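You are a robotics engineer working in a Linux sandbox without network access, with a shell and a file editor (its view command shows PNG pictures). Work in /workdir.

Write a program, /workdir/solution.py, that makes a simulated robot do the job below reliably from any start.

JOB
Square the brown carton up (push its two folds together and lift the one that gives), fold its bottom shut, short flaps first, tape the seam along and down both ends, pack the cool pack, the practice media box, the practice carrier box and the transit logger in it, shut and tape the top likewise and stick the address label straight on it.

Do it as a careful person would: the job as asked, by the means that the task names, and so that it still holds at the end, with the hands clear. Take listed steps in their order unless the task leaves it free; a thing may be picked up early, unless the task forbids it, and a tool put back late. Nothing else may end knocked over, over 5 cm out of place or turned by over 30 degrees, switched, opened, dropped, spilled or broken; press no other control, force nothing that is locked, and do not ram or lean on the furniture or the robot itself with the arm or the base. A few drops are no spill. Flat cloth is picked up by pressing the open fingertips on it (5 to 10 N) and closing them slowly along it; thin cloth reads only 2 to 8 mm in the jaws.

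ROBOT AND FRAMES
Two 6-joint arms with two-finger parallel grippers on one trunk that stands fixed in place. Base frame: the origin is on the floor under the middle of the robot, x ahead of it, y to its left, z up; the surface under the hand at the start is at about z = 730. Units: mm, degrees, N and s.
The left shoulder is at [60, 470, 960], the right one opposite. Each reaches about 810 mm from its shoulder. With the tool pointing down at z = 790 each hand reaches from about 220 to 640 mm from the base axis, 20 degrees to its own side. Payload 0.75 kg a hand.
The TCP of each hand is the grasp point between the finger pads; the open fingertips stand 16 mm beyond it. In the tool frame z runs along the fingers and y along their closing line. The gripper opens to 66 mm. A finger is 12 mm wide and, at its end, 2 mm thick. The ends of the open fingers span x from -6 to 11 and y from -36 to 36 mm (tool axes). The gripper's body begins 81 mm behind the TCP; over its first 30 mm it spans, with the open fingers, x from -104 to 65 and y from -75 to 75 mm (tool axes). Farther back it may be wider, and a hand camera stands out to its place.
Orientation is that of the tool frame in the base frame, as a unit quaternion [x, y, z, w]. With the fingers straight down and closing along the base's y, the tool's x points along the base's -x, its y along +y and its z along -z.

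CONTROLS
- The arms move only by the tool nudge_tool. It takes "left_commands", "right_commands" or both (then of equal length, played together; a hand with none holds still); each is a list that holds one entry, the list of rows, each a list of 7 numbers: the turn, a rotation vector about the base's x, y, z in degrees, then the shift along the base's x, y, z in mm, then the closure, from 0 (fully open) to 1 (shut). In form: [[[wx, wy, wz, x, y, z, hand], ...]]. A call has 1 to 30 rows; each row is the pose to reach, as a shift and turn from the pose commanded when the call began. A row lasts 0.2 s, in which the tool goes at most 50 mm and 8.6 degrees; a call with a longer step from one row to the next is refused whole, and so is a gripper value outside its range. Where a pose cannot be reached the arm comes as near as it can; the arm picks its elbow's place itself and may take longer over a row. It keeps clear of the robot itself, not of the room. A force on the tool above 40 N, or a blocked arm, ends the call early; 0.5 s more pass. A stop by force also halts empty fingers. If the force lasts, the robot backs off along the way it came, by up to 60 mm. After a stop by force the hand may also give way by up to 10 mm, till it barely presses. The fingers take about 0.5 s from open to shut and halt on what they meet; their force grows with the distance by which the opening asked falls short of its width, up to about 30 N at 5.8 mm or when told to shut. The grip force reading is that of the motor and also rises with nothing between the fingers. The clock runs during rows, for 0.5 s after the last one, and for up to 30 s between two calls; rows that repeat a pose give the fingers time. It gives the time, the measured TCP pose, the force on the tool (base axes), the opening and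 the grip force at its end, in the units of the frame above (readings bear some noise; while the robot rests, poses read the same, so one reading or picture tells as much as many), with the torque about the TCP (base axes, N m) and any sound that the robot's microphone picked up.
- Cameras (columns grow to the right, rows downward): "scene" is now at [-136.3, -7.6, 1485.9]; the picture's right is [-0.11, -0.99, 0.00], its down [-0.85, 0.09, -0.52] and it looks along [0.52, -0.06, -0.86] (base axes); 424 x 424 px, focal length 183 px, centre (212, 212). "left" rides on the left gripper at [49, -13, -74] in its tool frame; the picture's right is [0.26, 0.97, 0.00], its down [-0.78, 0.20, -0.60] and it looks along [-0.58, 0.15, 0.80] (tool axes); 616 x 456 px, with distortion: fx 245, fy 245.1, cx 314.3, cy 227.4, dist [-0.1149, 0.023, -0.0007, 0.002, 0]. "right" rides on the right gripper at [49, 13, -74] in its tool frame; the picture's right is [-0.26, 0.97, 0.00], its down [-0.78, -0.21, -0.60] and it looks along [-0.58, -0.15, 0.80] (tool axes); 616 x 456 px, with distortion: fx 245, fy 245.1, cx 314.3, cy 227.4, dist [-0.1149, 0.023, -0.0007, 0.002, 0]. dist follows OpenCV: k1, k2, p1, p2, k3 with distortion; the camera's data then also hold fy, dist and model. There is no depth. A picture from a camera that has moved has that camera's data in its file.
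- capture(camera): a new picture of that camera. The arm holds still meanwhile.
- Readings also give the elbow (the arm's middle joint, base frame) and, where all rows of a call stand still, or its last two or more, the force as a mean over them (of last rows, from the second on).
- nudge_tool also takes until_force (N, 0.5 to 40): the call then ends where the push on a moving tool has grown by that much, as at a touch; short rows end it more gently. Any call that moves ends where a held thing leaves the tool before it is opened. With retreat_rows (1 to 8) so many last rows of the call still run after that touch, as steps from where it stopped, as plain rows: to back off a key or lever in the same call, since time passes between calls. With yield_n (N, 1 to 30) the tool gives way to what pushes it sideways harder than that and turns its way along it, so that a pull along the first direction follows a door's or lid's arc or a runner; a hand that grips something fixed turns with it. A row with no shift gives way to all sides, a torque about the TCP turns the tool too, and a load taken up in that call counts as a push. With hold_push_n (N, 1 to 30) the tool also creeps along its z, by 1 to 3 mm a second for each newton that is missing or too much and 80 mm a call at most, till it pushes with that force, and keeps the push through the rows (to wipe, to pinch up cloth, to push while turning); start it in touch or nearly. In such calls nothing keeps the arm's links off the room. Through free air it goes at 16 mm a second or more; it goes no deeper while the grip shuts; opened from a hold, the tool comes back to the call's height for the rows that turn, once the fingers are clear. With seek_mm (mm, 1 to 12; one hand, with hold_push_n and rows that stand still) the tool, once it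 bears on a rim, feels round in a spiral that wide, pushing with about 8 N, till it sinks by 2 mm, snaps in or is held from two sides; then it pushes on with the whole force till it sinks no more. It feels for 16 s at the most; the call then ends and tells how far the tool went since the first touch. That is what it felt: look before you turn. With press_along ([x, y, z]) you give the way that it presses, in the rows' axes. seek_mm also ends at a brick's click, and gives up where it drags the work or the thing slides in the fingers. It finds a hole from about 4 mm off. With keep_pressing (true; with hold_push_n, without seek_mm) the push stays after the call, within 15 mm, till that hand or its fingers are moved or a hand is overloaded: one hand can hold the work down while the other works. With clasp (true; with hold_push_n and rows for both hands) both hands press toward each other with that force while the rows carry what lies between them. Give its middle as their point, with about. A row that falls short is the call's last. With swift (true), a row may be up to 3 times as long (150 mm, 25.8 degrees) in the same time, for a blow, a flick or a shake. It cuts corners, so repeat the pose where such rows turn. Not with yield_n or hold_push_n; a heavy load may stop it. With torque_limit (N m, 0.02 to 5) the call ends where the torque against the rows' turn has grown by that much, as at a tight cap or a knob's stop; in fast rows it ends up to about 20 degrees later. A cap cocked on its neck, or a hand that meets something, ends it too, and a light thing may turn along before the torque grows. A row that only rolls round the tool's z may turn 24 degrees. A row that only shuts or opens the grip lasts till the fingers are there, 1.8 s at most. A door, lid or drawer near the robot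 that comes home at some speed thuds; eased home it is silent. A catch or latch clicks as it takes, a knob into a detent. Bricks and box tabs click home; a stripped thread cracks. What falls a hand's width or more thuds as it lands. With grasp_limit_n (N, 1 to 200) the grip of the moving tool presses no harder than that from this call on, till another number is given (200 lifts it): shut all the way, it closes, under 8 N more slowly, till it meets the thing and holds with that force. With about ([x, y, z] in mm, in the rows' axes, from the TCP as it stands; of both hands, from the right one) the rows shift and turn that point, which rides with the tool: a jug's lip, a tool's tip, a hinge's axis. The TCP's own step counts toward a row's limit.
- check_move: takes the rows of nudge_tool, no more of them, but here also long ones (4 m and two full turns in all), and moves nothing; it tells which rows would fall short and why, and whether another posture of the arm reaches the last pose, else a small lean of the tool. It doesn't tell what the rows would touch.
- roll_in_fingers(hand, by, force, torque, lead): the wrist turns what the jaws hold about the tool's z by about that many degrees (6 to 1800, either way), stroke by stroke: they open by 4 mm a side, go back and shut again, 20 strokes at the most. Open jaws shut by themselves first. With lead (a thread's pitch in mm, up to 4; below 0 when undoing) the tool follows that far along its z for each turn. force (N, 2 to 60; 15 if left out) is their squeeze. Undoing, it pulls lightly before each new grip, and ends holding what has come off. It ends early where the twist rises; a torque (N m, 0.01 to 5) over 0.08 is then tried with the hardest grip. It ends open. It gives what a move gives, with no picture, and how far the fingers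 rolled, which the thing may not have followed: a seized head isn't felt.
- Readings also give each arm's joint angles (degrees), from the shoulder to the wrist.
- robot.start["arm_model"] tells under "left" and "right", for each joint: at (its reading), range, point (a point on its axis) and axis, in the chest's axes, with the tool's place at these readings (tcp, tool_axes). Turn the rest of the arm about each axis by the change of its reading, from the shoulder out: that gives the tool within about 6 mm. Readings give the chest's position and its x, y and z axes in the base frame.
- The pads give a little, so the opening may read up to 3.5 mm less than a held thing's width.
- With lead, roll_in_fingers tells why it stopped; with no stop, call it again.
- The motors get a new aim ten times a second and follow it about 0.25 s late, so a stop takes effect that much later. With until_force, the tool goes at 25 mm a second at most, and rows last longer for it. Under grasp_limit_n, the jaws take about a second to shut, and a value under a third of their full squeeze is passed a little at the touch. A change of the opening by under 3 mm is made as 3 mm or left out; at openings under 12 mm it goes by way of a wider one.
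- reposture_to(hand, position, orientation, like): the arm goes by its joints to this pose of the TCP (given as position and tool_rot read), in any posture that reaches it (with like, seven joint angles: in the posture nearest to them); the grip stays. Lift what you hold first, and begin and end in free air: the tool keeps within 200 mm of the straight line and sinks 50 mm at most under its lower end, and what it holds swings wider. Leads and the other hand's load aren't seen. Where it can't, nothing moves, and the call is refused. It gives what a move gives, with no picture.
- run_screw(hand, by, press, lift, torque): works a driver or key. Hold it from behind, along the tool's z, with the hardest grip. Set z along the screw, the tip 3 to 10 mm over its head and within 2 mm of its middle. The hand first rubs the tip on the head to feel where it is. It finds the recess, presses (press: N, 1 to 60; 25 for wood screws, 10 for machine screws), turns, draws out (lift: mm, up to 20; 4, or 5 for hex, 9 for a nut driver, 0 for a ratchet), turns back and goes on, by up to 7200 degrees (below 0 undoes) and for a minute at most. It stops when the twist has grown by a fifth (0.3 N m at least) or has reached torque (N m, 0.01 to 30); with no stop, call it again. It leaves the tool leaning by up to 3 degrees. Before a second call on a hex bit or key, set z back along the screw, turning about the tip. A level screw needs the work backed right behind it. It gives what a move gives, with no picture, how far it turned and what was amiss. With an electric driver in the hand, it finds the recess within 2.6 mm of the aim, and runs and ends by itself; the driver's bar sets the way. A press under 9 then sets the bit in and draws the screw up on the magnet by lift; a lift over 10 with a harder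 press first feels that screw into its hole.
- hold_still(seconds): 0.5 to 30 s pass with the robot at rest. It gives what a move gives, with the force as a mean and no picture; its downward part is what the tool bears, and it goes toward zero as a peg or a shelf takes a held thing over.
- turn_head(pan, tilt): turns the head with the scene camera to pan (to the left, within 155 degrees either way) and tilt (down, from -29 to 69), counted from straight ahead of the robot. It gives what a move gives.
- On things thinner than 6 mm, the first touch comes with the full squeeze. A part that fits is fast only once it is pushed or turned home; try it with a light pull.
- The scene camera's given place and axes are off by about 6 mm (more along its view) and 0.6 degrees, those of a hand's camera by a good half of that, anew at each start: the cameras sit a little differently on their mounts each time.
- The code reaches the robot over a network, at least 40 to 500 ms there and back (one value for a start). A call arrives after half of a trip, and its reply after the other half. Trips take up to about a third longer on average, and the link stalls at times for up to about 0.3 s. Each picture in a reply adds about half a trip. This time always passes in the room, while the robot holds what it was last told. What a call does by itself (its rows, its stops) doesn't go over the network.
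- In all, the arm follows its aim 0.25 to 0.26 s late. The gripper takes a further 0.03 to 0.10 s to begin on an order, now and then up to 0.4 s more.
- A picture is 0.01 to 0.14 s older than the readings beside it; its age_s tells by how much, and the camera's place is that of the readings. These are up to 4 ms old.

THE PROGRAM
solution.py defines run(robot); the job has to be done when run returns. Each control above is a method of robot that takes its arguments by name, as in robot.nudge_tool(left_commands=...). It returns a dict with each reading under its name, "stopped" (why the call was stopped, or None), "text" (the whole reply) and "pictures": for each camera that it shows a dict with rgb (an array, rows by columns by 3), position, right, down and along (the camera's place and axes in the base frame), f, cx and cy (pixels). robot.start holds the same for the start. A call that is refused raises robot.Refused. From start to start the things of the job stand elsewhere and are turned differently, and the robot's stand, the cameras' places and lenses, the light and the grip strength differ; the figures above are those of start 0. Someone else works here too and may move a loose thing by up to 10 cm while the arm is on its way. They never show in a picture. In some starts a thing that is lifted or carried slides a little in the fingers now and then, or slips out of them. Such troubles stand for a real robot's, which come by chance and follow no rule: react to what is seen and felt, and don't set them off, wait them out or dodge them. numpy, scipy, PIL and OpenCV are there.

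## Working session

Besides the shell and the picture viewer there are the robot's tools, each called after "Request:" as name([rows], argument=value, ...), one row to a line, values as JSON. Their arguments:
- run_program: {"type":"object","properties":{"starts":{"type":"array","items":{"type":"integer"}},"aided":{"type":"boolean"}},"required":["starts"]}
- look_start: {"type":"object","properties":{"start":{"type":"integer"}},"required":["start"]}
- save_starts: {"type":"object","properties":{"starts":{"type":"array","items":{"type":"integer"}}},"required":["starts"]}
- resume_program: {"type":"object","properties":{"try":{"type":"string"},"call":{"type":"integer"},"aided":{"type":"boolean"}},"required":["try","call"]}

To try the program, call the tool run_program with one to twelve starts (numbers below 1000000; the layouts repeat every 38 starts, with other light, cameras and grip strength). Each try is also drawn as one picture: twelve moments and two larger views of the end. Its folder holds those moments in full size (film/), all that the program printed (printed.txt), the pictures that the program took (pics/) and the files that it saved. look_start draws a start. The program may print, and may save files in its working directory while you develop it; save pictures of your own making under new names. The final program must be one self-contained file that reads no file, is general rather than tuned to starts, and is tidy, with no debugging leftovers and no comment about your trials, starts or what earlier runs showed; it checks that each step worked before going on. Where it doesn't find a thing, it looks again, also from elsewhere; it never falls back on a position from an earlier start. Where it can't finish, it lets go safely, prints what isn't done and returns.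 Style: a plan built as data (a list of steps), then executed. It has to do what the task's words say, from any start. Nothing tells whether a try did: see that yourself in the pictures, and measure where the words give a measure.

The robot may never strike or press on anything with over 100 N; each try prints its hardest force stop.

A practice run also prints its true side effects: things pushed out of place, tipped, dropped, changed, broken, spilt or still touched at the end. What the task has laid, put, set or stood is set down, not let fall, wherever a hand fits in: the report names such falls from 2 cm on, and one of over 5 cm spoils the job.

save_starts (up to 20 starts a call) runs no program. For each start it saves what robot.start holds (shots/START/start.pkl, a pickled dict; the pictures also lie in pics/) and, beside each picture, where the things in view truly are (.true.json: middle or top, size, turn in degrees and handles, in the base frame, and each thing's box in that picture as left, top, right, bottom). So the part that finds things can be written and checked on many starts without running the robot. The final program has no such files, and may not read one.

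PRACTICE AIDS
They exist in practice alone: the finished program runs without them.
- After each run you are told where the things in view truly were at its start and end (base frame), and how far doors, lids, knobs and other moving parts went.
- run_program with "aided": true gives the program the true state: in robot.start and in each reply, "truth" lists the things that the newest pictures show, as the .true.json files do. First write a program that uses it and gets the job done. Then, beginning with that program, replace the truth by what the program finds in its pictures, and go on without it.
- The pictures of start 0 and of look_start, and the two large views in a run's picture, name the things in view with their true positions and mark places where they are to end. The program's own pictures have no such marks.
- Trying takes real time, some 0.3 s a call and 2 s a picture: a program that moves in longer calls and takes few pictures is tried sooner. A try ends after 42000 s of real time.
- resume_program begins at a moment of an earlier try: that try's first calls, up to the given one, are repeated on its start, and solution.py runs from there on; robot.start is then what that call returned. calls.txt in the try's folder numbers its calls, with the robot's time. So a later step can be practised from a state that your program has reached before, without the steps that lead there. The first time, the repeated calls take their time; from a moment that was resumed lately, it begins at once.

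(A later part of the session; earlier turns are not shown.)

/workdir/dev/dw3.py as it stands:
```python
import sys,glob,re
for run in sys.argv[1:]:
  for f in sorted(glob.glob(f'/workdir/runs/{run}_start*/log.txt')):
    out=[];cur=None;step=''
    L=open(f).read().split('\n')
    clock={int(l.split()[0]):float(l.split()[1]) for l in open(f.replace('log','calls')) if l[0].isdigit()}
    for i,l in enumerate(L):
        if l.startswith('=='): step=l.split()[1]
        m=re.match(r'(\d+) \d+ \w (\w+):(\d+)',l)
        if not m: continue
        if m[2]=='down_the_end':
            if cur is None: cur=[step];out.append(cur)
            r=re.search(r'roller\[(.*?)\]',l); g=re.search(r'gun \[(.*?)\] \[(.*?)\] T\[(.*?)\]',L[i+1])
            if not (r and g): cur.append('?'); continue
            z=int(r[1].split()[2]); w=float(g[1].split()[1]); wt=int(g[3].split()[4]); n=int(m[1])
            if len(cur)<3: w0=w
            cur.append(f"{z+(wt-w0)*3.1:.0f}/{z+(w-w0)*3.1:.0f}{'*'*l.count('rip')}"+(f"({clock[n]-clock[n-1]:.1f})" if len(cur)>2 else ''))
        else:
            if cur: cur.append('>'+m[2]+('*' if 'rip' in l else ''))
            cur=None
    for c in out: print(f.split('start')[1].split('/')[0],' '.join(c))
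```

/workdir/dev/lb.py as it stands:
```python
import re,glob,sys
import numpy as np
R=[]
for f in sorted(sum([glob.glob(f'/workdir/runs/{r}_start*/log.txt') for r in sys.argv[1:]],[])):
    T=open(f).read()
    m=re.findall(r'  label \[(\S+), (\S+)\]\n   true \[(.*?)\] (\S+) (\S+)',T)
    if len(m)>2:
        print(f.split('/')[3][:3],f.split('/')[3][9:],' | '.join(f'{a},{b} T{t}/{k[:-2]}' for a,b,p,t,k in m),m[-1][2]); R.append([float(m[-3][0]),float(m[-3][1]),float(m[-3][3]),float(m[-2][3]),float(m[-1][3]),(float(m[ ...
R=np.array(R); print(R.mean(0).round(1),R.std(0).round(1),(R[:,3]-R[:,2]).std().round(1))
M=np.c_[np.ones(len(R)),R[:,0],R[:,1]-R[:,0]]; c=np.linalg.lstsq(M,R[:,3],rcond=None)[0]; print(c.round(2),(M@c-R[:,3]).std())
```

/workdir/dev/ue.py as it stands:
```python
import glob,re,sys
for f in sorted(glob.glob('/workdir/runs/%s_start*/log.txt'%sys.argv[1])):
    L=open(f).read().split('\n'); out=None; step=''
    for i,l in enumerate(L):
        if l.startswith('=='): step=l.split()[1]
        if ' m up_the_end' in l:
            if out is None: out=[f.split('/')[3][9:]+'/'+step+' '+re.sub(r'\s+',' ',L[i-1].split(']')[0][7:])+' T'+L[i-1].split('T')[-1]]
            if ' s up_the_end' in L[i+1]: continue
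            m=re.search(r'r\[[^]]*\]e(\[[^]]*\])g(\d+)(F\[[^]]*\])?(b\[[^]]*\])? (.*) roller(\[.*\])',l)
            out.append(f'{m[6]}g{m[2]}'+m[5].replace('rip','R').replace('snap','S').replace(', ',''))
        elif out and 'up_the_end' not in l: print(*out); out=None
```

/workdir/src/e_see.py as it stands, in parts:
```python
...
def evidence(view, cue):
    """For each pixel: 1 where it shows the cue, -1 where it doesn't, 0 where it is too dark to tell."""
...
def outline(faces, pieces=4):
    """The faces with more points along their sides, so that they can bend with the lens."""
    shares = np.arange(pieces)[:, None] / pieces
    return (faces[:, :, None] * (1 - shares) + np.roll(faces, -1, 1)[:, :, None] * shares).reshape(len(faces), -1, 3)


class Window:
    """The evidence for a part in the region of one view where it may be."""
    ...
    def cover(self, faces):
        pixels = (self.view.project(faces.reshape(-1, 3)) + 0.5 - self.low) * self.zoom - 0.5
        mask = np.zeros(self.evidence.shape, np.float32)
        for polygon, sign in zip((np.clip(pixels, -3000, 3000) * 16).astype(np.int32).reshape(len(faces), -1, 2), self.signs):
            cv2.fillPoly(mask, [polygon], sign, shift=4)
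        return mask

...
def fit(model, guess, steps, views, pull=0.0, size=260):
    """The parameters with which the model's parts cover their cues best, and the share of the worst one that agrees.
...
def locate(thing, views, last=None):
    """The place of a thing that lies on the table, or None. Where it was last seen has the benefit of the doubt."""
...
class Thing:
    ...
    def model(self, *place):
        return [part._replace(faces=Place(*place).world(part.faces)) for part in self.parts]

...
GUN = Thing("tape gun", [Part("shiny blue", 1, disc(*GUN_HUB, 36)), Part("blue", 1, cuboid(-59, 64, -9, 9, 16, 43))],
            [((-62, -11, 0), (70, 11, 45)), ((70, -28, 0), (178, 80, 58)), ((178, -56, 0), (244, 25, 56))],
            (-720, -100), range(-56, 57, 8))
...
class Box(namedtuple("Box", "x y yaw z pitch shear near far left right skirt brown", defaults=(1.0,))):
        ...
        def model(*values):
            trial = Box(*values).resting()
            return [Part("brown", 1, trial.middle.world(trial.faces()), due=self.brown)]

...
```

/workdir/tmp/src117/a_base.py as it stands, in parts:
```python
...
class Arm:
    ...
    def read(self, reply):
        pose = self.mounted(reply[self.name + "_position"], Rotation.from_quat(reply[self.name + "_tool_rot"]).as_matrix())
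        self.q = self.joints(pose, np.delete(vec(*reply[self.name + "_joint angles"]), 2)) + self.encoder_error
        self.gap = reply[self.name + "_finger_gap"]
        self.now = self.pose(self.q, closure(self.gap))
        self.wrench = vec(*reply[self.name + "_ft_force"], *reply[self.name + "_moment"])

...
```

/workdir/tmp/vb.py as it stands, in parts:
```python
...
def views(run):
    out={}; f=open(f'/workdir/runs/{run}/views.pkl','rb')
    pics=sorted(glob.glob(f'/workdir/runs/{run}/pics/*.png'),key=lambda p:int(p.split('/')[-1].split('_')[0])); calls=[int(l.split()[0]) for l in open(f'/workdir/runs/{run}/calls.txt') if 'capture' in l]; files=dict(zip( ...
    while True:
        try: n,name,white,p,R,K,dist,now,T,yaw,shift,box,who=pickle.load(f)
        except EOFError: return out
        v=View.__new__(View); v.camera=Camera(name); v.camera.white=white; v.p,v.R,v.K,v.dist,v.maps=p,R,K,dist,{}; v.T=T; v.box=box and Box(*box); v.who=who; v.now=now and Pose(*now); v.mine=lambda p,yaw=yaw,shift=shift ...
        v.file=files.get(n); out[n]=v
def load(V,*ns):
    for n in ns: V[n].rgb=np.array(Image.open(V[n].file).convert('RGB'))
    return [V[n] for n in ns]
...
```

View /workdir/tmp/m.png

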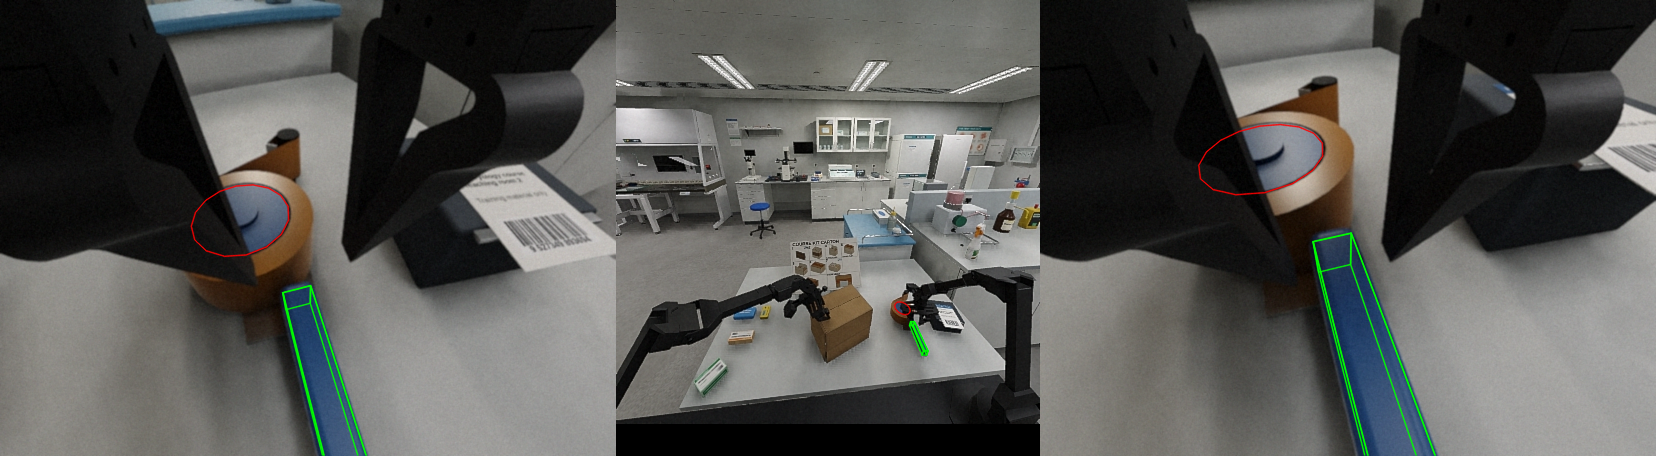

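```bash
cd /workdir && grep -n "!!\|STOP\|SHORT" runs/121_*/log.txt | cut -c1-170; python3 dev/lb.py 121; python3 dev/ue.py 121; python3 dev/dw3.py 121
```

```text
runs/121_start228/log.txt:48:!! neither fold gave
runs/121_start228/log.txt:239:!! the tape gun has slipped
runs/121_start229/log.txt:553:!! the tape has gaps
runs/121_start230/log.txt:200:!! things keep moving
runs/121_start230/log.txt:246:!! things keep moving
runs/121_start230/log.txt:302:!! things keep moving
runs/121_start230/log.txt:348:!! things keep moving
runs/121_start230/log.txt:404:!! things keep moving
runs/121_start231/log.txt:316:  STOP 431 stopped in row 5 (left hand): the held thing left the tool; the commanded pose is now the measured one
runs/121_start231/log.txt:317:!! stopped in row 5 (left hand): the held thing left the tool
runs/121_start233/log.txt:64:!! neither fold gave
runs/121_start235/log.txt:85:!! neither fold gave
runs/121_start235/log.txt:402:  STOP 529 stopped in row 5 (left hand): the held thing left the tool; the commanded pose is now the measured one
runs/121_start235/log.txt:403:!! stopped in row 5 (left hand): the held thing left the tool
runs/121_start240/log.txt:67:!! the carton has stayed flat
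runs/121_start247/log.txt:315:  STOP 405 stopped in row 5 (left hand): the held thing left the tool; the commanded pose is now the measured one
runs/121_start247/log.txt:316:!! stopped in row 5 (left hand): the held thing left the tool
121 228 9.5,11.5 T10.9/9 | 0.5,1.5 T1.9/9 | 0.5,1.5 T0.9/0 | 0.5,1.5 T0.9/0 8 3 0
121 229 0.5,16.5 T1.3/15 | 0.5,0.5 T0.3/0 | 0.5,0.5 T-0.2/0 1 5 0
121 231 0.5,8.5 T0.2/9 | -0.5,-0.5 T-0.8/0 | -0.5,-0.5 T-0.8/0 -1 3 0
121 233 -4.5,9.5 T-4.3/13 | 1.5,12.5 T0.7/10 | 0.5,1.5 T0.7/0 | -0.5,0.5 T-0.1/0 -2 2 0
121 234 -0.5,11.5 T-0.5/12 | 0.5,12.5 T0.5/11 | -0.5,0.5 T-0.5/0 | -0.5,-0.5 T-1.5/0 -6 5 0
121 235 -0.5,8.5 T-0.6/9 | -2.5,-2.5 T-2.6/0 | -2.5,-2.5 T-3.1/0 0 2 0
121 238 -1.5,1.5 T-2.6/4 | 0.5,3.5 T-1.6/5 | -1.5,-1.5 T-1.6/0 | -1.5,-1.5 T-1.6/0 -1 2 0
121 240 1.5,10.5 T1.5/9 | 0.5,0.5 T0.5/0 | 0.5,0.5 T0.5/0 4 1 0
121 242 5.5,18.5 T6.8/12 | 1.5,12.5 T1.8/11 | 0.5,0.5 T0.8/0 | -0.5,-0.5 T0.3/0 1 9 0
121 244 3.5,14.5 T4.3/11 | 1.5,13.5 T2.3/12 | 0.5,0.5 T0.3/0 | -0.5,0.5 T-0.2/0 1 12 0
121 247 0.5,13.5 T0.8/11 | -0.5,-0.5 T-1.2/0 | -0.5,-0.5 T-1.2/0 -2 2 0
[ 0.8 10.3  0.8 -0.3 -0.6 -0.1] [0.6 4.3 1.1 1.1 1.1 1. ] 0.7
[-1.23  1.4  -0.02] 0.679462822943079
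228/7 5.1 1.1 T[4 1 14 8 0] [-1 -128 -51]g19 [-2 -122 -51]g19R [-4 -114 -7]g20RR
228/7 4.9 0.1 T[5 2 16 8 -1] [0 -128 -53]g18 [-1 -121 -52]g19R [-4 -112 -8]g20RR
228/18 3.2 1.4 T[9 2 18 7 0] [-1 -128 -52]g18 [-2 -124 -51]g19R [-4 -116 -8]g19RR
229/7 4.7 0.9 T[0 0 12 7 -1] [-3 -127 -52]g20 [-5 -119 -52]g20 [-6 -114 -51]g20 [-7 -107 -49]g21 [-8 -104 -45]g21R [-9 -98 -8]g22RR
229/18 -3.9 3.9 T[3 0 9 -3 0] [-3 -133 -52]g21 [-4 -121 -52]g22R [-5 -111 -9]g22SR
229/18 0.6 2.7 T[6 1 10 3 0] [-1 -130 -51]g21 [-2 -118 -51]g21 [-5 -113 -50]g22 [-6 -108 -47]g22R [-4 -99 -9]g23SR
231/7 2.5 1.4 T[2 1 13 5 0] [1 -131 -52]g19 [-1 -120 -53]g20 [-4 -114 -52]g21 [-4 -111 -48]g21R [-2 -101 -8]g22RR
231/18 -6.8 2.5 T[2 1 16 -4 -1] [0 -133 -53]g19 [-1 -124 -53]g20R [-3 -114 -8]g20SRR
233/7 4.3 3.1 T[0 -1 11 6 1] [0 -131 -51]g20 [0 -121 -50]g21 [-2 -114 -50]g22 [-4 -111 -46]g22R [-3 -103 -7]g23RR
233/18 2.7 1.3 T[1 0 13 5 0] [0 -126 -47]g20 [0 -120 -46]g20R [-2 -113 -2]g20RR
234/7 4.4 2.6 T[1 2 10 7 1] [-1 -128 -51]g20 [-2 -125 -52]g20 [-5 -121 -52]g20 [-4 -117 -49]g21 [-5 -112 -45]g21R [-7 -109 -9]g22RR
234/18 2.4 1.2 T[5 1 11 4 0] [-1 -128 -51]g20 [-1 -122 -51]g20R [-4 -118 -10]g20SRR
235/7 4. 0.9 T[3 0 12 6 -1] [-1 -131 -52]g20 [-3 -124 -53]g20 [-4 -121 -52]g20 [-5 -115 -50]g21 [-5 -110 -46]g21R [-6 -105 -9]g21RR
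235/18 5.1 0.5 T[1 0 12 7 -1] [-1 -127 -49]g20 [-1 -121 -49]g20R [-3 -117 -7]g20RR
238/7 1.2 1.6 T[0 3 7 3 -1] [1 -131 -49]g21 [0 -125 -49]g21 [-3 -120 -47]g21 [-4 -117 -46]g21R [-6 -110 -6]g22RR
238/18 8.8 1.  T[5 2 12 11 -1] [2 -130 -50]g19 [0 -122 -51]g19R [-2 -116 -8]g20RR
240/7 -1.8 1.1 T[1 0 12 1 -1] [1 -132 -51]g19 [0 -123 -51]g20 [-4 -115 -49]g20 [-4 -111 -46]g21R [-5 -104 -7]g22RR
240/18 -0.2 0.8 T[-1 0 12 2 0] [0 -129 -51]g19 [1 -121 -50]g20R [-2 -112 -7]g21RR
242/7 11.4 1.6 T[4 1 10 13 0] [-2 -127 -50]g20 [-3 -118 -50]g21 [-5 -112 -50]g21 [-5 -105 -47]g22R [-8 -97 -8]g23RR
242/18 3.7 0.9 T[-1 0 11 4 0] [0 -130 -50]g20 [-1 -117 -49]g21R [-2 -111 -7]g21SRSRR
244/7 4.2 1.5 T[1 1 11 6 0] [-1 -128 -52]g20 [-2 -121 -54]g20 [-3 -117 -53]g20 [-4 -111 -49]g20 [-4 -108 -47]g21R [-4 -103 -11]g21RR
244/18 4.2 0.1 T[-1 0 11 5 -1] [-1 -126 -50]g20 [-2 -117 -51]g20RSR [-4 -114 -9]g20SRR
247/7 -5. 2.1 T[2 0 13 -2 0] [-1 -128 -51]g19 [-3 -121 -52]g20 [-5 -114 -51]g20 [-6 -110 -48]g21 [-7 -103 -45]g22R [-7 -101 -8]g22RR
247/18 -4. 1.5 T[2 0 12 -2 0] [0 -127 -52]g19 [-2 -120 -52]g20R [-3 -114 -8]g20SRR
228 7 6/8 -9/-11 -15/-17(2.0) -14/-17(1.7) -15/-13*(1.5) -22/-22(2.3) -27/-30*(1.6) -44/-45*(2.2) -54/-54(1.8) -58/-65(1.2) -70/-70(1.7) >cut
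228 18 7/7 -4/-11 -15/-16(2.3) -13/-14(1.5) -12/-15(1.4) -15/-11(1.2) -13/-17*(1.5) -26/-26*(2.3) -46/-39*(1.9) -68/-64*(2.1) >cut
229 7 8/9* -10/-9 -21/-20(1.8) -18/-35(1.6) -19/-24*(1.6) -32/-34*(2.2) -45/-51*(2.4) >cut
229 18 2/9* -13/-9 -20/-30(1.8) -24/-31(1.4) -24/-25(1.6) -36/-38(1.6) -39/-41*(1.8) -48/-47*(2.2) -63/-59*(2.0) >cut*
229 18 9/6* -9/-14 -15/-19*(1.8) -26/-28*(2.2) -49/-46*(1.9) >cut
231 7 11/8* -7/-13 -10/-10(1.9) -12/-10*(1.3) -24/-35*(2.2) -37/-42(2.2) -48/-54*(1.7) >cut
231 18 9/11 -15/-9 -21/-26(2.3) -29/-28(1.6) -30/-24(1.7) -31/-28*(1.4) -41/-41*(2.2) -66/-61*(2.1) >cut*
233 7 2/5 -10/-10 -21/-15*(2.0) -28/-29*(2.2) -40/-42*(2.2) -59/-58(2.0) -68/-68(1.6) >cut
233 18 3/5* -22/-17 -27/-30*(1.6) -34/-38(2.2) -50/-52*(1.4) >cut*
234 7 5/8 -14/-10 -16/-11(1.8) -23/-21*(1.4) -36/-26(2.3) -42/-38(1.9) -49/-42*(1.4) -58/-48(1.9) -60/-55(1.4) -62/-57(1.2) >cut
234 18 7/10 -14/-11 -20/-19(1.7) -23/-19(1.6) -20/-17*(1.5) -23/-22*(2.3) -46/-38*(1.9) -63/-55*(2.1) >cut*
235 7 10/14 -11/-7 -22/-20(1.6) -23/-17(1.4) -17/-15*(1.2) -28/-25*(2.0) -38/-34(2.0) -44/-41*(1.4) -59/-56(1.8) -69/-70(1.4) >cut
235 18 4/6 -18/-13 -22/-20(1.7) -20/-17(1.4) -21/-18*(1.3) -28/-22*(2.0) -39/-37(1.6) -43/-37*(1.0) -62/-52*(1.6) >cut*
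238 7 0/6 -21/-12 -26/-26(1.5) -27/-17*(1.3) -39/-33(1.9) -39/-36(0.9) -47/-44*(1.1) -58/-61(1.5) -64/-68(1.3) -67/-70(1.3) >cut
238 18 11/12 -12/-8 -16/-14(1.5) -19/-19(1.3) -19/-19*(1.1) -26/-24*(1.9) -46/-44*(1.5) -54/-46(1.1) -60/-59*(1.3) >cut*
240 7 3/4 -9/-13 -16/-20(1.8) -14/-17(1.2) -11/-15*(1.3) -17/-21*(2.0) -33/-34(2.0) -41/-42*(1.2) -56/-54(1.6) -72/-68(1.2) >cut
240 18 16/8* -19/-13 -20/-22(2.3) -26/-23*(1.4) -37/-40(1.9) -34/-42(1.1) -42/-38(1.1) -48/-50(1.2) -59/-58*(1.3) >cut
242 7 6/6* -8/-12 -16/-19(1.5) -15/-18(1.4) -13/-18(1.2) -15/-19*(1.2) -25/-21*(2.0) -42/-45*(2.0) -53/-56(1.5) -75/-70(1.3) >cut
242 18 12/8* -9/-15 -13/-16(1.3) -15/-17*(1.3) -27/-30*(1.9) -41/-48*(1.5) >cut*
244 7 3/5 -12/-11 -22/-22*(1.9) -37/-33*(2.6) -46/-47*(2.3) >cut
244 18 7/6 -11/-14 -18/-19(1.9) -16/-19*(1.6) -25/-21*(2.3) -41/-41*(2.0) -58/-57*(1.9) >cut*
247 7 -5/2 -18/-14 -21/-21(1.6) -22/-25(1.2) -22/-24(1.2) -21/-21(1.2) -23/-18*(1.7) -33/-38*(2.1) -48/-50*(2.0) >cut
247 18 8/10 -14/-12 -18/-22(1.4) -22/-20(1.2) -20/-20*(1.2) -27/-25*(2.0) -42/-36(1.6) -57/-51**(1.3) >cut
```

```bash
cd /workdir && cat src/i_label.py src/z_plan.py
```

```text
# ---------------------------------------------------------------- the label

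LABEL_SPOT = vec(-6, 0, 0)  # on the carton's top
PINCH = vec(-49.5, 22, 0)  # where the fingertips hold the label
HANG = vec(24, -40, 72)  # where they are, from there, when the drooping label's lowest corner touches down
LABEL_SWING = 3  # degrees by which it turns as it is laid down
FEEDER_TOP = 76
PINCHES = (-85, 55), (-95, 55), (-105, 55), (-105, 61), (-115, 61), (-125, 65)  # the hand's heading and pitch, best first


def pinching(label, heading, back=0.0, up=0.0, grip=SHUT, pitch=42):
    """The right hand at the label's corner, one finger above it and one below."""
    return label.tip(PINCH + Z * up - rot_z(heading) @ X * back, frame(rot_z(heading) @ rot_y(pitch) @ X, -X), grip=grip)


def hanging(label, heading, share, up=9.0):
    """The hand on its way to lay the label down, with so much of that way still to go."""
    return pinching(label, heading, 0, up).shifted(label.R @ (HANG * (share ** 2, share ** 2, share)))


def pressing(arm, label, x=110, z=70, force=0.0):
    return {arm: label.tip((x, 0, z), rot_z(-115) @ sideways(arm, 52), -Z * force, SHUT)}


def label_spot(box):
    return Place(*box.lid.world(LABEL_SPOT)[:2], box.yaw + 90, box.lid.z)


def see_label(job):
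    """How far the label's lengthwise and its crosswise lines are turned against the carton. They agree if it lies flat."""
    view, = job.rig.look(job.rig.left)
    x, y = np.meshgrid(np.arange(-68, 68, 0.5), np.arange(-85, 85, 0.5))
    top = job.box.lid.world(np.dstack([x, y, 0 * x]))
    paper = sample(evidence(view, "brown"), view, top) < -0.5
    if paper.sum() / 4 < 1500:
        raise Trouble("the address label is not on the carton")
    slope_y, slope_x = np.gradient(cv2.GaussianBlur(sample(channels(view)[2], view, top), (0, 0), 2))
    directions, weights = bearing(slope_y, slope_x) % 180, slope_x ** 2 + slope_y ** 2
    votes = np.histogram(directions, 180, (0, 180), weights=weights)[0]
    turns = np.arange(-40, 40)
    smooth = sum(np.roll(votes, by) * (6 - abs(by)) for by in range(-5, 6))
    return [turns[smooth[turns + square].argmax()] + 0.5 for square in (0, 90)]


def take_label(job):
    rig, arm = job.rig, job.rig.right

    def hand(place, pinch, aside, up, grip=closure(31)):
        pose = pinching(raised(place, FEEDER_TOP), pinch[0], 0, up, grip, pinch[1])
        return {arm: pose.shifted(place.R @ (-0.15, 1, 0) * aside)}

    def best_pinch(place):
        return max(PINCHES, key=lambda pinch: min(STAND_PLATE.gap(arm.surface(hand(place, pinch, 27, 0)[arm])), 31))

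    place = job.approach(LABEL, lambda place: hand(place, (best_pinch(place)[0], 62), -10, 115, OPEN))
    pinch = best_pinch(place)
    rig.move(hand(place, pinch, 27, 45), hand(place, pinch, 27, 22), speed=14)
    rig.settle(arm)
    rig.move(hand(place, pinch, 27, 0), hand(place, pinch, 0, 0), speed=5)
    rig.move(hand(place, pinch, 0, 3, SHUT), hold=5)
    rig.move(hand(place, pinch, 0, 125, SHUT), speed=7)
    if fit(LABEL.model, place[:3], (3, 3, 3), rig.look("scene", arm), pull=40)[1] > LABEL.likeness:
        raise Trouble("the address label has stayed on its feeder")
    job.held[arm] = LABEL, place, pinch[0]
    arm.carried = corners((0, -55, -80), (85, 25, 0)) @ place.R.T @ arm.goal.R + Z * FINGER


def return_label(job):
    """If the label is still in the hand, lay it back on its feeder."""
    rig, arm = job.rig, job.rig.right
    if arm in job.held and job.held[arm][0] is LABEL:
        _, place, heading = job.held.pop(arm)
        feeder = raised(place, FEEDER_TOP)
        way = [{arm: hanging(feeder, heading, share)} for share in np.linspace(1, 0, 9)]
        job.travel({arm: hanging(feeder, heading, 1, 45)}, speed=20, turn=4)
        rig.move(*way, speed=5)
        arm.load, arm.carried = NO_LOAD
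        rig.move(*({arm: pinching(feeder, heading, back, up, 0.75)} for back, up in ((0, 14), (45, 18), (45, 120))), speed=6)


def stick_label(job):
    """The right hand lays the label down; the left one holds it there while the right one lets go."""
    rig, (left, right) = job.rig, job.rig.arms

    def laying(share, up=9.0):
        return {right: hanging(aim, heading, share, up)}

    def leaving(back, up):
        return {right: pinching(aim, heading, back, up, 0.75)}

    if right not in job.held:
        take_label(job)
    heading = job.held[right][2]
    for _ in range(3):
        spot = label_spot(job.see_box())
        aim = spot._replace(yaw=spot.yaw - LABEL_SWING)
        job.travel({**laying(1, 45), **pressing(left, spot)}, speed=20, turn=4)
        if label_spot(job.box.fitted(rig.look("scene"))[0]).distance(spot) < 14:
            break
        job.park(left, right)
    rig.move(laying(1, 22), speed=8)
    rig.settle(right)
    rig.move(*map(laying, np.linspace(1, 0, 9)), speed=4)
    for _ in range(3):
        lengthwise, crosswise = see_label(job)
        askew = lengthwise + (lengthwise - crosswise) / 12
        if abs(askew) < 1.5:
            break
        aim = aim._replace(yaw=aim.yaw - askew)
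        rig.move(laying(0.1), laying(0), speed=4, turn=2)
    rig.move(pressing(left, spot, 25, 25), speed=15)
    rig.move(pressing(left, spot, 25, -2, 9), speed=5, hold=3)
    del job.held[right]
    job.box = job.box._replace(brown=0.7)
    right.load, right.carried = NO_LOAD
    rig.move(leaving(0, 14), hold=2)
    rig.move(leaving(45, 18), speed=4)
    rig.move({**leaving(60, 90), **pressing(left, spot)}, speed=12)
    job.park(right)
    see_label(job)


def smooth_label(job):
    """Press the label on all over."""
    rig, (left, right) = job.rig, job.rig.arms

    def hand(box, x, z, force=0.0):
        return {right: label_spot(box).tip((x, 4, z), rot_z(-90) @ sideways(right, 20), -Z * force, closure(44))}

    box = job.approach(None, lambda box: {**pressing(left, label_spot(box)), **hand(box, -90, 50)})
    for x in (42, 14, -14, -42):
        rig.move(hand(box, x, 15), speed=20)
        rig.move(hand(box, x, -2, 8), speed=7, hold=2)
        rig.move(hand(box, x, 18), speed=10)
    rig.move(hand(box, -90, 50), speed=15)
    job.see_box()
    if abs(np.mean(see_label(job))) > 8:
        raise Trouble("the address label sits askew")


# ---------------------------------------------------------------- the plan

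def stand_back(job):
    job.park(*job.rig.arms)


Step = namedtuple("Step", "name action arguments tries", defaults=((), 3))
PLAN = [
    Step("calibrate and find the things", survey),
    Step("open the flat carton", open_up, tries=5),
    Step("square it up", square_up),
    Step("stand it bottom up", stand_up),
    Step("fold the short bottom flaps", fold_short_flaps),
    Step("fold the far bottom flap", fold_far_flap),
    Step("fold the near bottom flap", fold_near_flap),
    Step("tape the bottom", tape_seam, tries=5),
    Step("bring the carton back if it has shifted", slide_box, (TAPING_SPOT, 35)),
    Step("turn the carton over", turn_over),
    Step("spread the top flaps", spread_flaps),
    Step("pack the cool pack", pack, (COOL_PACK, 50, 0, -14), tries=5),
    Step("pack the practice media box", pack, (MEDIA_BOX, -55, 25, 15), tries=5),
    Step("pack the practice carrier box", pack, (CARRIER_BOX, 50, 0, -14), tries=5),
    Step("pack the transit logger", pack, (LOGGER, -52, 25, 12), tries=5),
    Step("fold the short top flaps", fold_short_flaps),
    Step("fold the far top flap", fold_far_flap),
    Step("fold the near top flap", fold_near_flap),
    Step("tape the top", tape_seam, tries=5),
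    Step("bring the carton back if it has shifted again", slide_box, (TAPING_SPOT, 35)),
    Step("stick the address label on", stick_label),
    Step("smooth the label down", smooth_label, tries=2),
    Step("take the hands clear", stand_back),
]


def let_go(job):
    """Put down what the hands hold and take them clear of the work."""
    rig = job.rig
    for arm, (thing, place, pose) in list(job.held.items()):
        if not len(arm.carried) or thing is not LABEL and arm.gap < 8:
            x, y, _ = ZERO if thing is LABEL else arm.now.p - pose.p
            job.places[thing] = place._replace(x=place.x + x, y=place.y + y)
            job.fallen = None if thing is LABEL else thing
            arm.load, arm.carried = NO_LOAD
            del job.held[arm]
    grips = {arm: SHUT if arm in job.held else min(arm.goal.grip, closure(arm.gap + 12)) for arm in rig.arms}
    rig.move({arm: arm.now.gripping(grips[arm]) for arm in rig.arms}, speed=8)
    rig.move({arm: arm.goal.shifted(Z * 8 - arm.goal.R[:, 2] * 25) for arm in rig.arms}, speed=8)
    rig.move({arm: arm.goal.shifted(Z * np.clip(1000 - arm.goal.p[2], 0, 90) + Y * 25 * arm.side) for arm in rig.arms}, speed=15)
    for arm, (thing, place, pose) in list(job.held.items()):
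        if thing is GUN:
            put_gun_back(job)
        elif thing is not LABEL:
            job.travel({arm: pose.shifted(Z * 65).gripping(SHUT)}, speed=16, turn=4)
            set_down(job, arm, place, pose)
    job.park(*rig.arms)
    if job.fallen is GUN:
        fetch_fallen_gun(job)
    elif job.fallen:
        find_fallen_item(job)


def take_stock(job):
    """See what has become of the carton."""
    if job.box:
        job.box = job.box.fitted(job.rig.look("scene", *job.rig.arms), shear=4)[0]
        if not job.box.pitch and not job.held:
            inspect(job)


def succeeds(name, action, *arguments):
    try:
        action(*arguments)
    except Exception as trouble:  # whatever has gone wrong, the hands have to let go
        print(f"{name}: {trouble}")
        return False
    return True


def recover(job):
    if any(succeeds("letting go", let_go, job) for _ in range(3)):
        succeeds("looking again", take_stock, job)


def perform(job, step):
    for job.attempt in range(step.tries):
        if succeeds(step.name, step.action, job, *step.arguments):
            return True
        recover(job)
    return False


def run(robot):
    job = Job(robot)
    for index, step in enumerate(PLAN):
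        if not perform(job, step):
            succeeds("putting the label back", return_label, job)
            succeeds("standing back", stand_back, job)
            print("Not done:", "; ".join(step.name for step in PLAN[index:]))
            return
    print("Done.")
```

```bash
cd /workdir && sed -n 205,250p runs/121_start228/log.txt | cut -c1-190
```

```text
279 465 m land:1760 l[-1 70 3]e[2 0 1] r[8 -132 226]e[-1 1 3]g18  roller[-3 -101 28] 
  gun [8.8 3.4] [13 12 -30] T[12 2 17 14 -2]
281 467 m land:1762 l[-1 70 3]e[2 0 1] r[3 -131 221]e[0 1 1]g18  roller[-3 -102 23] 
283 469 s land:1763 l[-1 70 3]e[2 0 1] r[4 -133 220]e[0 -1 1]g18  roller[-3 -103 23] 
284 471 m land:1764 l[-1 70 3]e[2 0 1] r[6 -135 208]e[2 -4 -1]g18 snap, rip roller[0 -100 11] 
  gun [8.8 3.9] [13 13 -30] T[12 2 17 13 -2]
286 473 m roll:1772 l[-1 70 3]e[2 0 1] r[6 -131 205]e[2 -2 -4]g18 rip roller[-3 -92 9] 
  gun [8.8 4.3] [13 15 -30] T[12 2 17 13 -3]
288 475 m roll:1772 l[-1 70 3]e[2 0 1] r[5 -106 206]e[2 -3 -1]g18 rip roller[-2 -74 9] 
  gun [7.8 4.3] [14 15 -27] T[12 1 17 13 -3]
290 478 m roll:1772 l[-1 70 3]e[2 0 1] r[4 -81 209]e[2 -4 0]g18 rip roller[-1 -57 10] 
  gun [7.8 3.9] [13 13 -27] T[12 1 17 13 -3]
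292 480 m roll:1772 l[-1 70 3]e[2 0 1] r[6 -55 212]e[3 -2 2]g18  roller[0 -44 12] 
  gun [8.8 4.3] [13 15 -30] T[12 1 17 13 -3]
294 483 m roll:1772 l[-1 70 3]e[2 0 1] r[6 -29 213]e[3 -4 1]g18 rip roller[-1 -27 13] 
295 486 m run_the_gun:1971 l[2 71 48]e[2 1 1] r[6 -28 213]e[2 -2 1]g18  roller[-1 -26 13] 
296 488 m run_the_gun:1972 l[63 94 40]e[3 2 4]g0 r[6 -27 213]e[2 -2 1]g18  roller[-1 -26 13] 
298 491 s run_the_gun:1973 l[59 93 36]e[-1 1 -1]g0 r[6 -27 213]e[2 -2 1]g18  roller[-1 -26 13] 
299 493 m run_the_gun:1974 l[60 92 4]e[0 0 2]g0F[-1 1 24] r[6 -27 213]e[2 -2 1]g18  roller[-1 -26 13] 
  gun [8.8 3.9] [13 13 -30] T[12 2 17 13 -2]
301 495 m roll:1772 l[60 92 4]e[0 0 2]g0F[-1 1 24] r[3 -28 213]e[0 1 0]g18  roller[-5 -23 13] 
  gun [9.8 4.8] [13 17 -34] T[12 1 17 15 -2]
303 498 m roll:1772 l[60 92 4]e[0 0 2]g0F[0 0 23] r[4 -3 214]e[1 -2 1]g18 rip roller[-2 -9 14] 
  gun [9.8 3.4] [13 12 -34] T[12 2 17 15 -2]
305 500 m roll:1772 l[60 92 4]e[0 0 2]g0F[0 0 25] r[4 17 214]e[1 0 0]g18 rip roller[-2 9 14] 
  gun [10.8  3.9] [12 13 -37] T[12 2 17 16 -2]
307 502 m roll:1772 l[60 92 4]e[0 0 2]g0F[0 1 23] r[3 43 213]e[1 0 0]g18 rip roller[-3 26 14] 
  gun [9.8 3.9] [13 13 -34] T[12 1 17 16 1]
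309 505 m roll:1772 l[60 92 4]e[0 0 2]g0F[-1 0 23] r[4 67 212]e[2 0 -2]g18  roller[-2 40 14] 
  gun [11.8  3.9] [12 13 -41] T[12 2 18 16 2]
311 507 m roll:1772 l[61 92 4]e[1 0 2]g0F[-1 0 24] r[4 95 210]e[2 0 -2]g18 rip roller[-1 56 13] 
313 510 m withdraw:1816 l[61 92 4]e[1 0 3]g0F[-1 1 24] r[3 74 213]e[1 0 0]g18  roller[-3 56 13] 
314 512 m withdraw:1817 l[61 92 4]e[1 0 3]g0F[-2 2 25] r[3 71 229]e[0 -2 -4]g18  roller[-5 54 30] 
314 512 s withdraw:1818 l[61 92 4]e[1 0 3]g0F[-2 2 25] r[3 71 229]e[0 -2 -4]g18  roller[-5 54 30] 
!! the tape gun has slipped
315 514 m let_go:2187 l[61 93 6]e[1 1 1]g12 r[4 69 228]e[1 -2 -1]g18  roller[-5 54 29] 
316 515 m let_go:2188 l[76 111 14]e[0 2 -7]g12 r[-22 70 238]e[0 -1 -2]g18  roller[-30 54 39] 
317 517 m let_go:2189 l[84 134 78]e[0 2 -9]g12 r[-29 46 241]e[2 -1 1]g18  roller[-37 29 42] 
319 525 t put_gun_back:1881 l[84 134 79]e[0 2 -9]g12 r[-230 -316 353]e[-3 0 0]g18 snap roller[-36 -341 316] 
  gun [12.   2.8] [11 10 -41] T[13 2 16 15 2]
322 534 t put_gun_back:1887 l[84 134 78]e[0 2 -9]g12 r[-265 -158 120]e[0 1 0]g18  roller[-187 -210 -54] 
322 534 s put_gun_back:1888 l[84 134 78]e[0 2 -9]g12 r[-265 -158 120]e[0 1 0]g18  roller[-187 -210 -54] 
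324 543 m put_gun_back:1889 l[84 134 78]e[0 2 -9]g12 r[-86 -230 -105]e[5 -1 3]g18  roller[94 -301 -143] 
325 545 m set_down:1152 l[84 134 79]e[0 2 -9]g12 r[-57 -237 -158]e[6 1 4]g18  roller[128 -306 -169] 
327 547 s set_down:1154 l[84 134 79]e[0 2 -9]g12 r[-63 -238 -163]e[-1 -1 -1]g18  roller[121 -307 -178] 
328 548 m set_down:1156 l[84 134 79]e[0 2 -9]g12 r[-65 -238 -176]e[-3 -1 0]g18  roller[118 -308 -192] 
```

```bash
cd /workdir && sed -n 470,556p runs/121_start229/log.txt | cut -c1-170 | grep -v "^  find\|take_gun\|put_gun"
```

```text
  gun [-3.9  3.9] [1 12 12] T[3 0 9 -3 0]
  gun [-3.9  3.9] [2 13 13] T[3 0 9 -3 0]
603 981 m up_the_end:1750 l[-4 73 1]e[-3 0 0]F[-3 4 22] r[33 -148 146]e[2 1 6]g21  roller[5 -138 -45] 
604 982 s up_the_end:1751 l[-4 73 1]e[-3 0 0] r[31 -150 139]e[0 0 -1]g21  roller[0 -142 -51] 
605 984 m up_the_end:1752 l[-4 73 1]e[-3 0 0]F[-3 6 22] r[30 -135 138]e[-1 -4 -2]g21  roller[-3 -133 -52] 
606 985 m up_the_end:1754 l[-4 73 1]e[-3 0 0]F[-4 6 22] r[29 -122 138]e[-2 9 -2]g22 rip roller[-4 -121 -52] 
607 989 m up_the_end:1755 l[-4 73 1]e[-3 0 0] r[29 -117 181]e[-2 15 -4]g22 snap, rip roller[-5 -111 -9] 
608 991 m run_the_gun:1965 l[-4 73 1]e[-3 0 0] r[30 -136 212]e[-1 -2 -4]g21  roller[-4 -127 22] 
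609 992 m land:1759 l[-4 73 1]e[-3 0 0] r[30 -136 213]e[-1 0 -5]g21  roller[-4 -127 23] 
610 993 m land:1760 l[-4 73 1]e[-3 0 0] r[32 -131 213]e[1 -1 0]g21  roller[1 -103 25] 
  gun [-0.1  1.9] [2 6 0] T[4 0 10 2 0]
612 995 m land:1762 l[-4 72 1]e[-3 0 0] r[27 -137 206]e[0 0 -2]g21  roller[-1 -101 20] 
614 997 s land:1763 l[-4 72 1]e[-3 0 0]F[-4 4 22] r[27 -137 211]e[-1 -1 3]g21  roller[1 -102 24] 
615 999 m land:1764 l[-4 72 1]e[-3 0 -1] r[30 -137 203]e[2 0 4]g21 rip roller[6 -97 16] 
  gun [-2.2  1.2] [1 4 7] T[3 0 10 -1 0]
617 1000 m roll:1772 l[-4 72 1]e[-3 0 -1] r[30 -139 201]e[1 -2 -2]g21 rip roller[2 -92 17] 
  gun [-2.   0.7] [1 2 7] T[4 -1 10 -1 0]
619 1002 m roll:1772 l[-4 72 1]e[-3 0 -1] r[30 -118 203]e[1 -3 -1]g21  roller[2 -77 17] 
  gun [-2.2  0.7] [1 2 7] T[3 0 10 -1 -1]
621 1005 m roll:1772 l[-4 72 1]e[-3 0 -1] r[30 -93 205]e[1 -2 0]g21 rip roller[2 -61 17] 
  gun [-2.1  0.2] [6 1 7] T[3 0 10 -1 -1]
623 1006 m roll:1772 l[-4 72 1]e[-3 0 -1] r[30 -91 205]e[1 1 0]g21  roller[1 -57 13] 
  gun [-2.2  0.2] [6 1 7] T[4 0 10 0 -1]
625 1009 m roll:1772 l[-4 72 1]e[-3 0 -1] r[31 -71 206]e[2 -3 0]g21 rip roller[2 -47 12] 
  gun [-2.5 -0.1] [6 0 8] T[3 1 10 -2 -1]
627 1011 m roll:1772 l[-4 72 1]e[-3 0 -1] r[32 -46 207]e[2 -3 0]g21 rip roller[2 -30 13] 
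628 1014 m run_the_gun:1971 l[-1 70 45]e[-1 0 -2] r[32 -46 207]e[2 -2 0]g21  roller[2 -29 13] 
629 1016 m run_the_gun:1972 l[60 91 37]e[0 -1 1]g0 r[32 -46 207]e[2 -2 0]g21  roller[2 -29 13] 
629 1016 s run_the_gun:1973 l[60 91 37]e[0 -1 1]g0 r[32 -46 207]e[2 -2 0]g21  roller[2 -29 13] 
630 1019 m run_the_gun:1974 l[59 93 2]e[-1 1 1]g0F[-2 1 22] r[31 -45 207]e[1 -1 0]g21  roller[3 -28 12] 
  gun [-2.8  0.6] [6 2 9] T[3 0 10 -1 -1]
632 1020 m roll:1772 l[59 93 2]e[-1 1 1]g0F[-1 2 22] r[31 -49 207]e[1 -2 0]g21  roller[2 -31 12] 
  gun [-2.9  0.1] [6 0 10] T[3 0 10 -2 0]
634 1022 m roll:1772 l[59 93 2]e[-1 1 1]g0F[-1 2 22] r[31 -27 207]e[2 -3 0]g21  roller[2 -14 13] 
  gun [-2.8  0.7] [6 2 9] T[3 0 10 -2 1]
636 1025 m roll:1772 l[59 93 2]e[-1 1 1]g0F[-2 3 23] r[33 -2 207]e[2 -4 0]g21 rip roller[2 3 12] 
  gun [-2.9  0.9] [6 3 10] T[3 0 10 -2 0]
638 1027 m roll:1772 l[59 93 2]e[-1 1 1]g0F[-2 2 22] r[32 23 207]e[1 -3 0]g21 rip roller[1 21 12] 
  gun [-3.  1.] [6 3 10] T[3 0 10 -2 1]
640 1029 m roll:1772 l[59 93 2]e[-1 1 1]g0F[-2 2 23] r[33 47 207]e[1 -3 0]g21 rip roller[2 39 12] 
  gun [-3.8  1.3] [6 4 13] T[3 1 10 -3 1]
642 1032 m roll:1772 l[59 93 2]e[-1 1 1]g0F[-2 3 23] r[34 75 206]e[0 -3 -1]g21 rip, rip roller[0 58 12] 
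  gun [-4.3  1.7] [6 6 14] T[3 1 10 -3 1]
644 1034 m roll:1772 l[59 93 2]e[-1 1 1]g0F[-2 3 24] r[36 109 203]e[1 -2 -2]g21 rip roller[-2 78 12] 
  gun [-4.9  2.1] [6 7 17] T[3 1 10 -4 1]
646 1037 m roll:1772 l[59 93 2]e[-1 1 1]g0F[-2 2 23] r[31 148 197]e[1 -2 -6]g22  roller[-1 95 10] 
648 1045 m down_the_end:1792 l[59 93 3]e[-1 1 1]g0F[-4 3 25] r[27 237 173]e[-3 0 3]g21 rip roller[-4 132 9] 
  gun [-3.9  1.2] [6 4 13] T[3 2 10 -3 -1]
650 1051 m down_the_end:1794 l[59 93 3]e[-1 1 1]g0F[-2 2 24] r[28 298 95]e[0 -1 8]g21  roller[-1 133 -9] 
  gun [-3.9  0.2] [5 1 13] T[3 1 9 -3 -1]
652 1053 m down_the_end:1801 l[59 93 3]e[-1 1 1]g0F[-2 2 22] r[27 292 87]e[-1 0 -2]g21  roller[-3 127 -16] 
  gun [-3.9 -4.3] [2 -14 13] T[4 1 9 -3 -1]
654 1055 m down_the_end:1801 l[59 93 3]e[-1 1 1]g0F[-2 1 23] r[27 291 89]e[-2 -2 -4]g22  roller[-4 125 -14] 
  gun [-3.9 -5.3] [1 -18 13] T[4 1 10 -3 -3]
656 1057 m down_the_end:1801 l[59 93 3]e[-1 1 1]g0F[-2 1 23] r[30 286 95]e[1 -4 -2]g22F[0 21 -9]  roller[-2 121 -8] 
  gun [-4.9 -5.3] [1 -18 16] T[4 1 10 -4 -5]
658 1058 m down_the_end:1801 l[59 93 3]e[-1 1 1]g0F[-2 1 23] r[33 278 97]e[5 -8 -4]g23F[1 21 -10]  roller[1 113 -7] 
  gun [-6.9 -9.8] [-5 -32 23] T[4 0 10 -6 -9]
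660 1060 m down_the_end:1801 l[59 93 3]e[-1 1 1]g0F[-2 2 22] r[34 270 101]e[5 -9 -4]g24F[0 20 -10] snap, rip roller[1 106 -4] 
  gun [-10.9 -11.8] [-10 -38 35] T[3 -2 11 -9 -11]
662 1063 m down_the_end:1801 l[59 93 3]e[-1 1 1]g0F[-2 3 24] r[33 267 97]e[4 -8 6]g25 rip roller[1 104 -10] 
  gun [-10.9 -11.8] [-10 -38 35] T[3 -2 10 -9 -12]
664 1065 m down_the_end:1801 l[59 93 3]e[-1 1 1]g0F[-2 2 22] r[33 266 85]e[5 -9 4]g25 snap, rip roller[0 103 -22] 
  gun [-10.9 -11.8] [-10 -38 35] T[3 -2 10 -8 -13]
667 1074 m cut:1823 l[59 93 3]e[-1 1 1]g0F[-2 3 23] r[43 179 151]e[13 -21 -6]g25 rip, snap roller[9 94 -25] 
669 1083 m cut:1824 l[59 93 3]e[-1 1 1]g0F[-3 4 24] r[33 -166 257]e[3 -1 2]g21  roller[4 -146 62] 
670 1086 m tape_seam:1994 l[60 92 48]e[0 0 -4]g0 r[33 -166 257]e[3 -1 2]g21  roller[4 -146 62] 
  gun [-11.9   2.6] [1 9 40] T[7 1 13 -8 1]
677 1112 m set_down:1152 l[60 92 48]e[0 0 -4]g0 r[-131 -213 -87]e[2 0 1]g19  roller[52 -246 -19] 
679 1114 s set_down:1154 l[60 92 48]e[0 0 -4]g0 r[-133 -214 -88]e[0 -1 0]g19  roller[51 -246 -22] 
680 1115 m set_down:1156 l[60 92 48]e[0 0 -4]g0 r[-133 -214 -102]e[1 -1 0]g19  roller[51 -248 -36] 
681 1116 m set_down:1159 l[60 92 48]e[0 0 -4]g0 r[-135 -214 -104]e[-1 -1 -2]g38  
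682 1118 m set_down:1160 l[60 92 48]e[0 0 -4]g0 r[-137 -213 -30]e[-4 0 -3]g38  
683 1123 t inspect:1503 l[-1 185 55]e[-1 0 -2] r[-3 -186 56]e[-3 -1 -1]  
  box [423 -116 23 52] s2 [93 120 93 90] 0.99 T[424 -116 22 52] p-90 r0 s-2 bt90 ft90 lt90 rt90
  bare [(113.5, -12), (113.5, -22)]
687 1126 t inspect:1503 l[0 185 57]e[0 0 1] r[-1 -185 56]e[-1 0 -1]  
  box [423 -116 23 52] s2 [90 119 90 90] 0.99 T[424 -116 22 52] p-90 r0 s-2 bt90 ft90 lt90 rt90
  bare [(113.5, -12)]
!! the tape has gaps
691 1128 m let_go:2187 l[0 185 59]e[-1 0 2] r[-3 -184 57]e[-1 0 1]  
692 1129 m let_go:2188 l[-1 210 70]e[-2 0 1] r[-4 -209 67]e[-2 0 -1]  
693 1132 m let_go:2189 l[10 233 159]e[-1 1 -1] r[-14 -232 156]e[-2 1 -3]  
```

```bash
cd /workdir && cat > tmp/gd.py <<'E'
exec(open('/workdir/tmp/vb.py').read())
import sys,os
runs=sorted(r for p in sys.argv[1:] for r in os.listdir('/workdir/runs') if r.startswith(p+'_'))
for run in runs:
    V=views(run); out=[]
    ns=sorted(V)
    for a,b in zip(ns,ns[1:]):
        if b==a+1 and V[a].camera.name=='scene' and V[b].camera.name=='right' and 'take_gun' in str(V[a].who):
            pair=load(V,a,b)
            g=[t for t in (pair[0].T or [])] if not isinstance(pair[0].T,dict) else pair[0].T
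            if not out: last=locate(GUN,pair)
            if last is None: out.append('None'); break
            vals,ag=fit(GUN.model,last[:3],(5,5,5),pair,12,size=170)
            sh=[]
            for k,p in enumerate(GUN.model(*vals)):
                pos=tot=0
                for v in pair:
                    w=Window(v,p,30,170)
                    if w.usable:
                        e=w.evidence[w.cover(outline(p.faces))==1]; pos+=w.weight*e.clip(0).sum(); tot+=w.weight*abs(e).sum()
                sh.append(pos/(tot+40))
            out.append('%.2f/%.2f'%tuple(sh))
            if len(out)>=6: break
    print(run,*out,flush=True)
E
(python3 tmp/gd.py 113 114 > tmp/gd1.txt &  python3 tmp/gd.py 117 121 > tmp/gd2.txt; wait); cat tmp/gd1.txt tmp/gd2.txt
```

```text
113_start119 0.95/0.98 0.90/0.97 0.84/0.90 0.93/0.98 0.85/0.97 0.80/0.91
113_start122 0.96/0.98 0.87/0.97 0.82/0.94 0.95/0.98 0.88/0.98 0.85/0.94
113_start155 0.96/0.99 0.96/0.98 0.91/0.96 0.96/0.99 0.96/0.98 0.92/0.96
113_start159 0.94/0.98 0.94/0.97 0.85/0.95 0.95/0.98 0.91/0.98 0.88/0.96
113_start161 0.97/0.99 0.96/0.99 0.91/0.99 0.97/0.99 0.96/0.99 0.91/0.99
113_start163 0.97/0.98 0.96/0.98 0.89/0.97 0.98/0.98 0.97/0.97 0.92/0.97
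113_start165 0.98/0.98 0.95/0.98 0.91/0.98 0.97/0.98 0.93/0.98 0.92/0.98
113_start167 0.96/0.99 0.94/0.98 0.91/0.94 0.96/0.99 0.94/0.99 0.89/0.92
113_start168 0.96/0.99 0.96/0.98 0.92/0.94 0.96/0.99 0.96/0.98 0.92/0.94
113_start169 0.97/0.98 0.96/0.98 0.92/0.96 0.97/0.98 0.97/0.97 0.96/0.97
113_start56 0.95/0.98 0.91/0.98 0.90/0.97 0.96/0.98 0.90/0.98 0.85/0.97
113_start95 0.96/0.98 0.96/0.98 0.92/0.96 0.96/0.98 0.96/0.98 0.92/0.95
114_start119 0.95/0.98 0.88/0.97 0.80/0.90 0.93/0.97 0.89/0.96 0.79/0.89
114_start152 0.95/0.98 0.93/0.98 0.91/0.94 0.95/0.97 0.94/0.98 0.91/0.94
114_start153 0.95/0.98 0.95/0.98 0.85/0.97 0.97/0.98 0.96/0.97 0.86/0.96
114_start154 0.97/0.99 0.94/0.98 0.90/0.97 0.96/0.99 0.94/0.98 0.90/0.98
114_start156 0.97/0.98 0.97/0.98 0.94/0.97 0.97/0.98 0.97/0.98 0.93/0.97
114_start157 0.93/0.98 0.90/0.97 0.83/0.93 0.93/0.98 0.89/0.97 0.82/0.92
114_start160 0.98/0.99 0.97/0.99 0.94/0.97 0.98/0.99 0.97/0.99 0.95/0.97
114_start162 0.98/0.98 0.95/0.98 0.88/0.95 0.97/0.98 0.96/0.99 0.87/0.95
114_start167 0.96/0.99 0.96/0.98 0.88/0.92 0.96/0.99 0.95/0.99 0.90/0.94
114_start168 0.96/0.99 0.96/0.99 0.92/0.94 0.95/0.99 0.95/0.99 0.92/0.94
114_start169 0.97/0.98 0.96/0.98 0.88/0.95 0.97/0.98 0.96/0.98 0.91/0.96
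114_start170 0.95/0.98 0.68/0.98 0.70/0.96 0.96/0.98 0.81/0.98 0.75/0.96
117_start119 0.95/0.98 0.89/0.98 0.85/0.93 0.95/0.98 0.87/0.97 0.85/0.93
117_start122 0.96/0.97 0.86/0.97 0.85/0.96 0.96/0.98 0.90/0.98 0.83/0.96
117_start153 0.97/0.98 0.96/0.98 0.93/0.98 0.97/0.98 0.96/0.97 0.94/0.98
117_start169 0.97/0.98 0.96/0.98 0.94/0.97 0.97/0.98 0.96/0.98 0.86/0.98
117_start190 0.97/0.98 0.96/0.98 0.94/0.98
117_start194 0.97/0.99 0.96/0.98 0.94/0.98 0.98/0.98 0.96/0.98 0.95/0.98
117_start199 0.97/0.99 0.96/0.99 0.87/0.99
117_start201 0.95/0.98 0.96/0.97 0.95/0.97
117_start207 0.97/0.98 0.97/0.98 0.95/0.98 0.97/0.98 0.97/0.98 0.95/0.98
117_start56 0.96/0.98 0.91/0.98 0.87/0.98 0.97/0.98 0.93/0.98 0.91/0.98
121_start228 0.96/0.98 0.95/0.98 0.93/0.97 0.97/0.98 0.95/0.98 0.93/0.98
121_start229 0.97/0.98 0.94/0.98 0.79/0.98 0.96/0.98 0.95/0.98 0.85/0.98
121_start230 0.91/0.98 0.26/0.98 0.98/0.98 0.90/0.98 0.29/0.98 0.98/0.98
121_start231 0.97/0.98 0.96/0.98 0.94/0.97 0.97/0.98 0.97/0.98 0.94/0.98
121_start233 0.94/0.98 0.94/0.97 0.86/0.97 0.95/0.98 0.94/0.97 0.90/0.96
121_start234 0.97/0.98 0.96/0.98 0.96/0.99 0.97/0.98 0.96/0.98 0.95/0.98
121_start235 0.95/0.97 0.90/0.96 0.84/0.92 0.96/0.96 0.88/0.95 0.86/0.91
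121_start238 0.97/0.98 0.97/0.98 0.93/0.97 0.98/0.99 0.97/0.98 0.94/0.97
121_start240 0.94/0.98 0.94/0.98 0.89/0.97 0.94/0.98 0.95/0.97 0.91/0.98
121_start242 0.96/0.98 0.96/0.98 0.95/0.97 0.96/0.98 0.97/0.98 0.95/0.97
121_start244 0.95/0.97 0.96/0.97 0.94/0.97 0.95/0.98 0.95/0.98 0.95/0.97
121_start247 0.95/0.98 0.96/0.97 0.91/0.97 0.95/0.98 0.95/0.97 0.91/0.97
```

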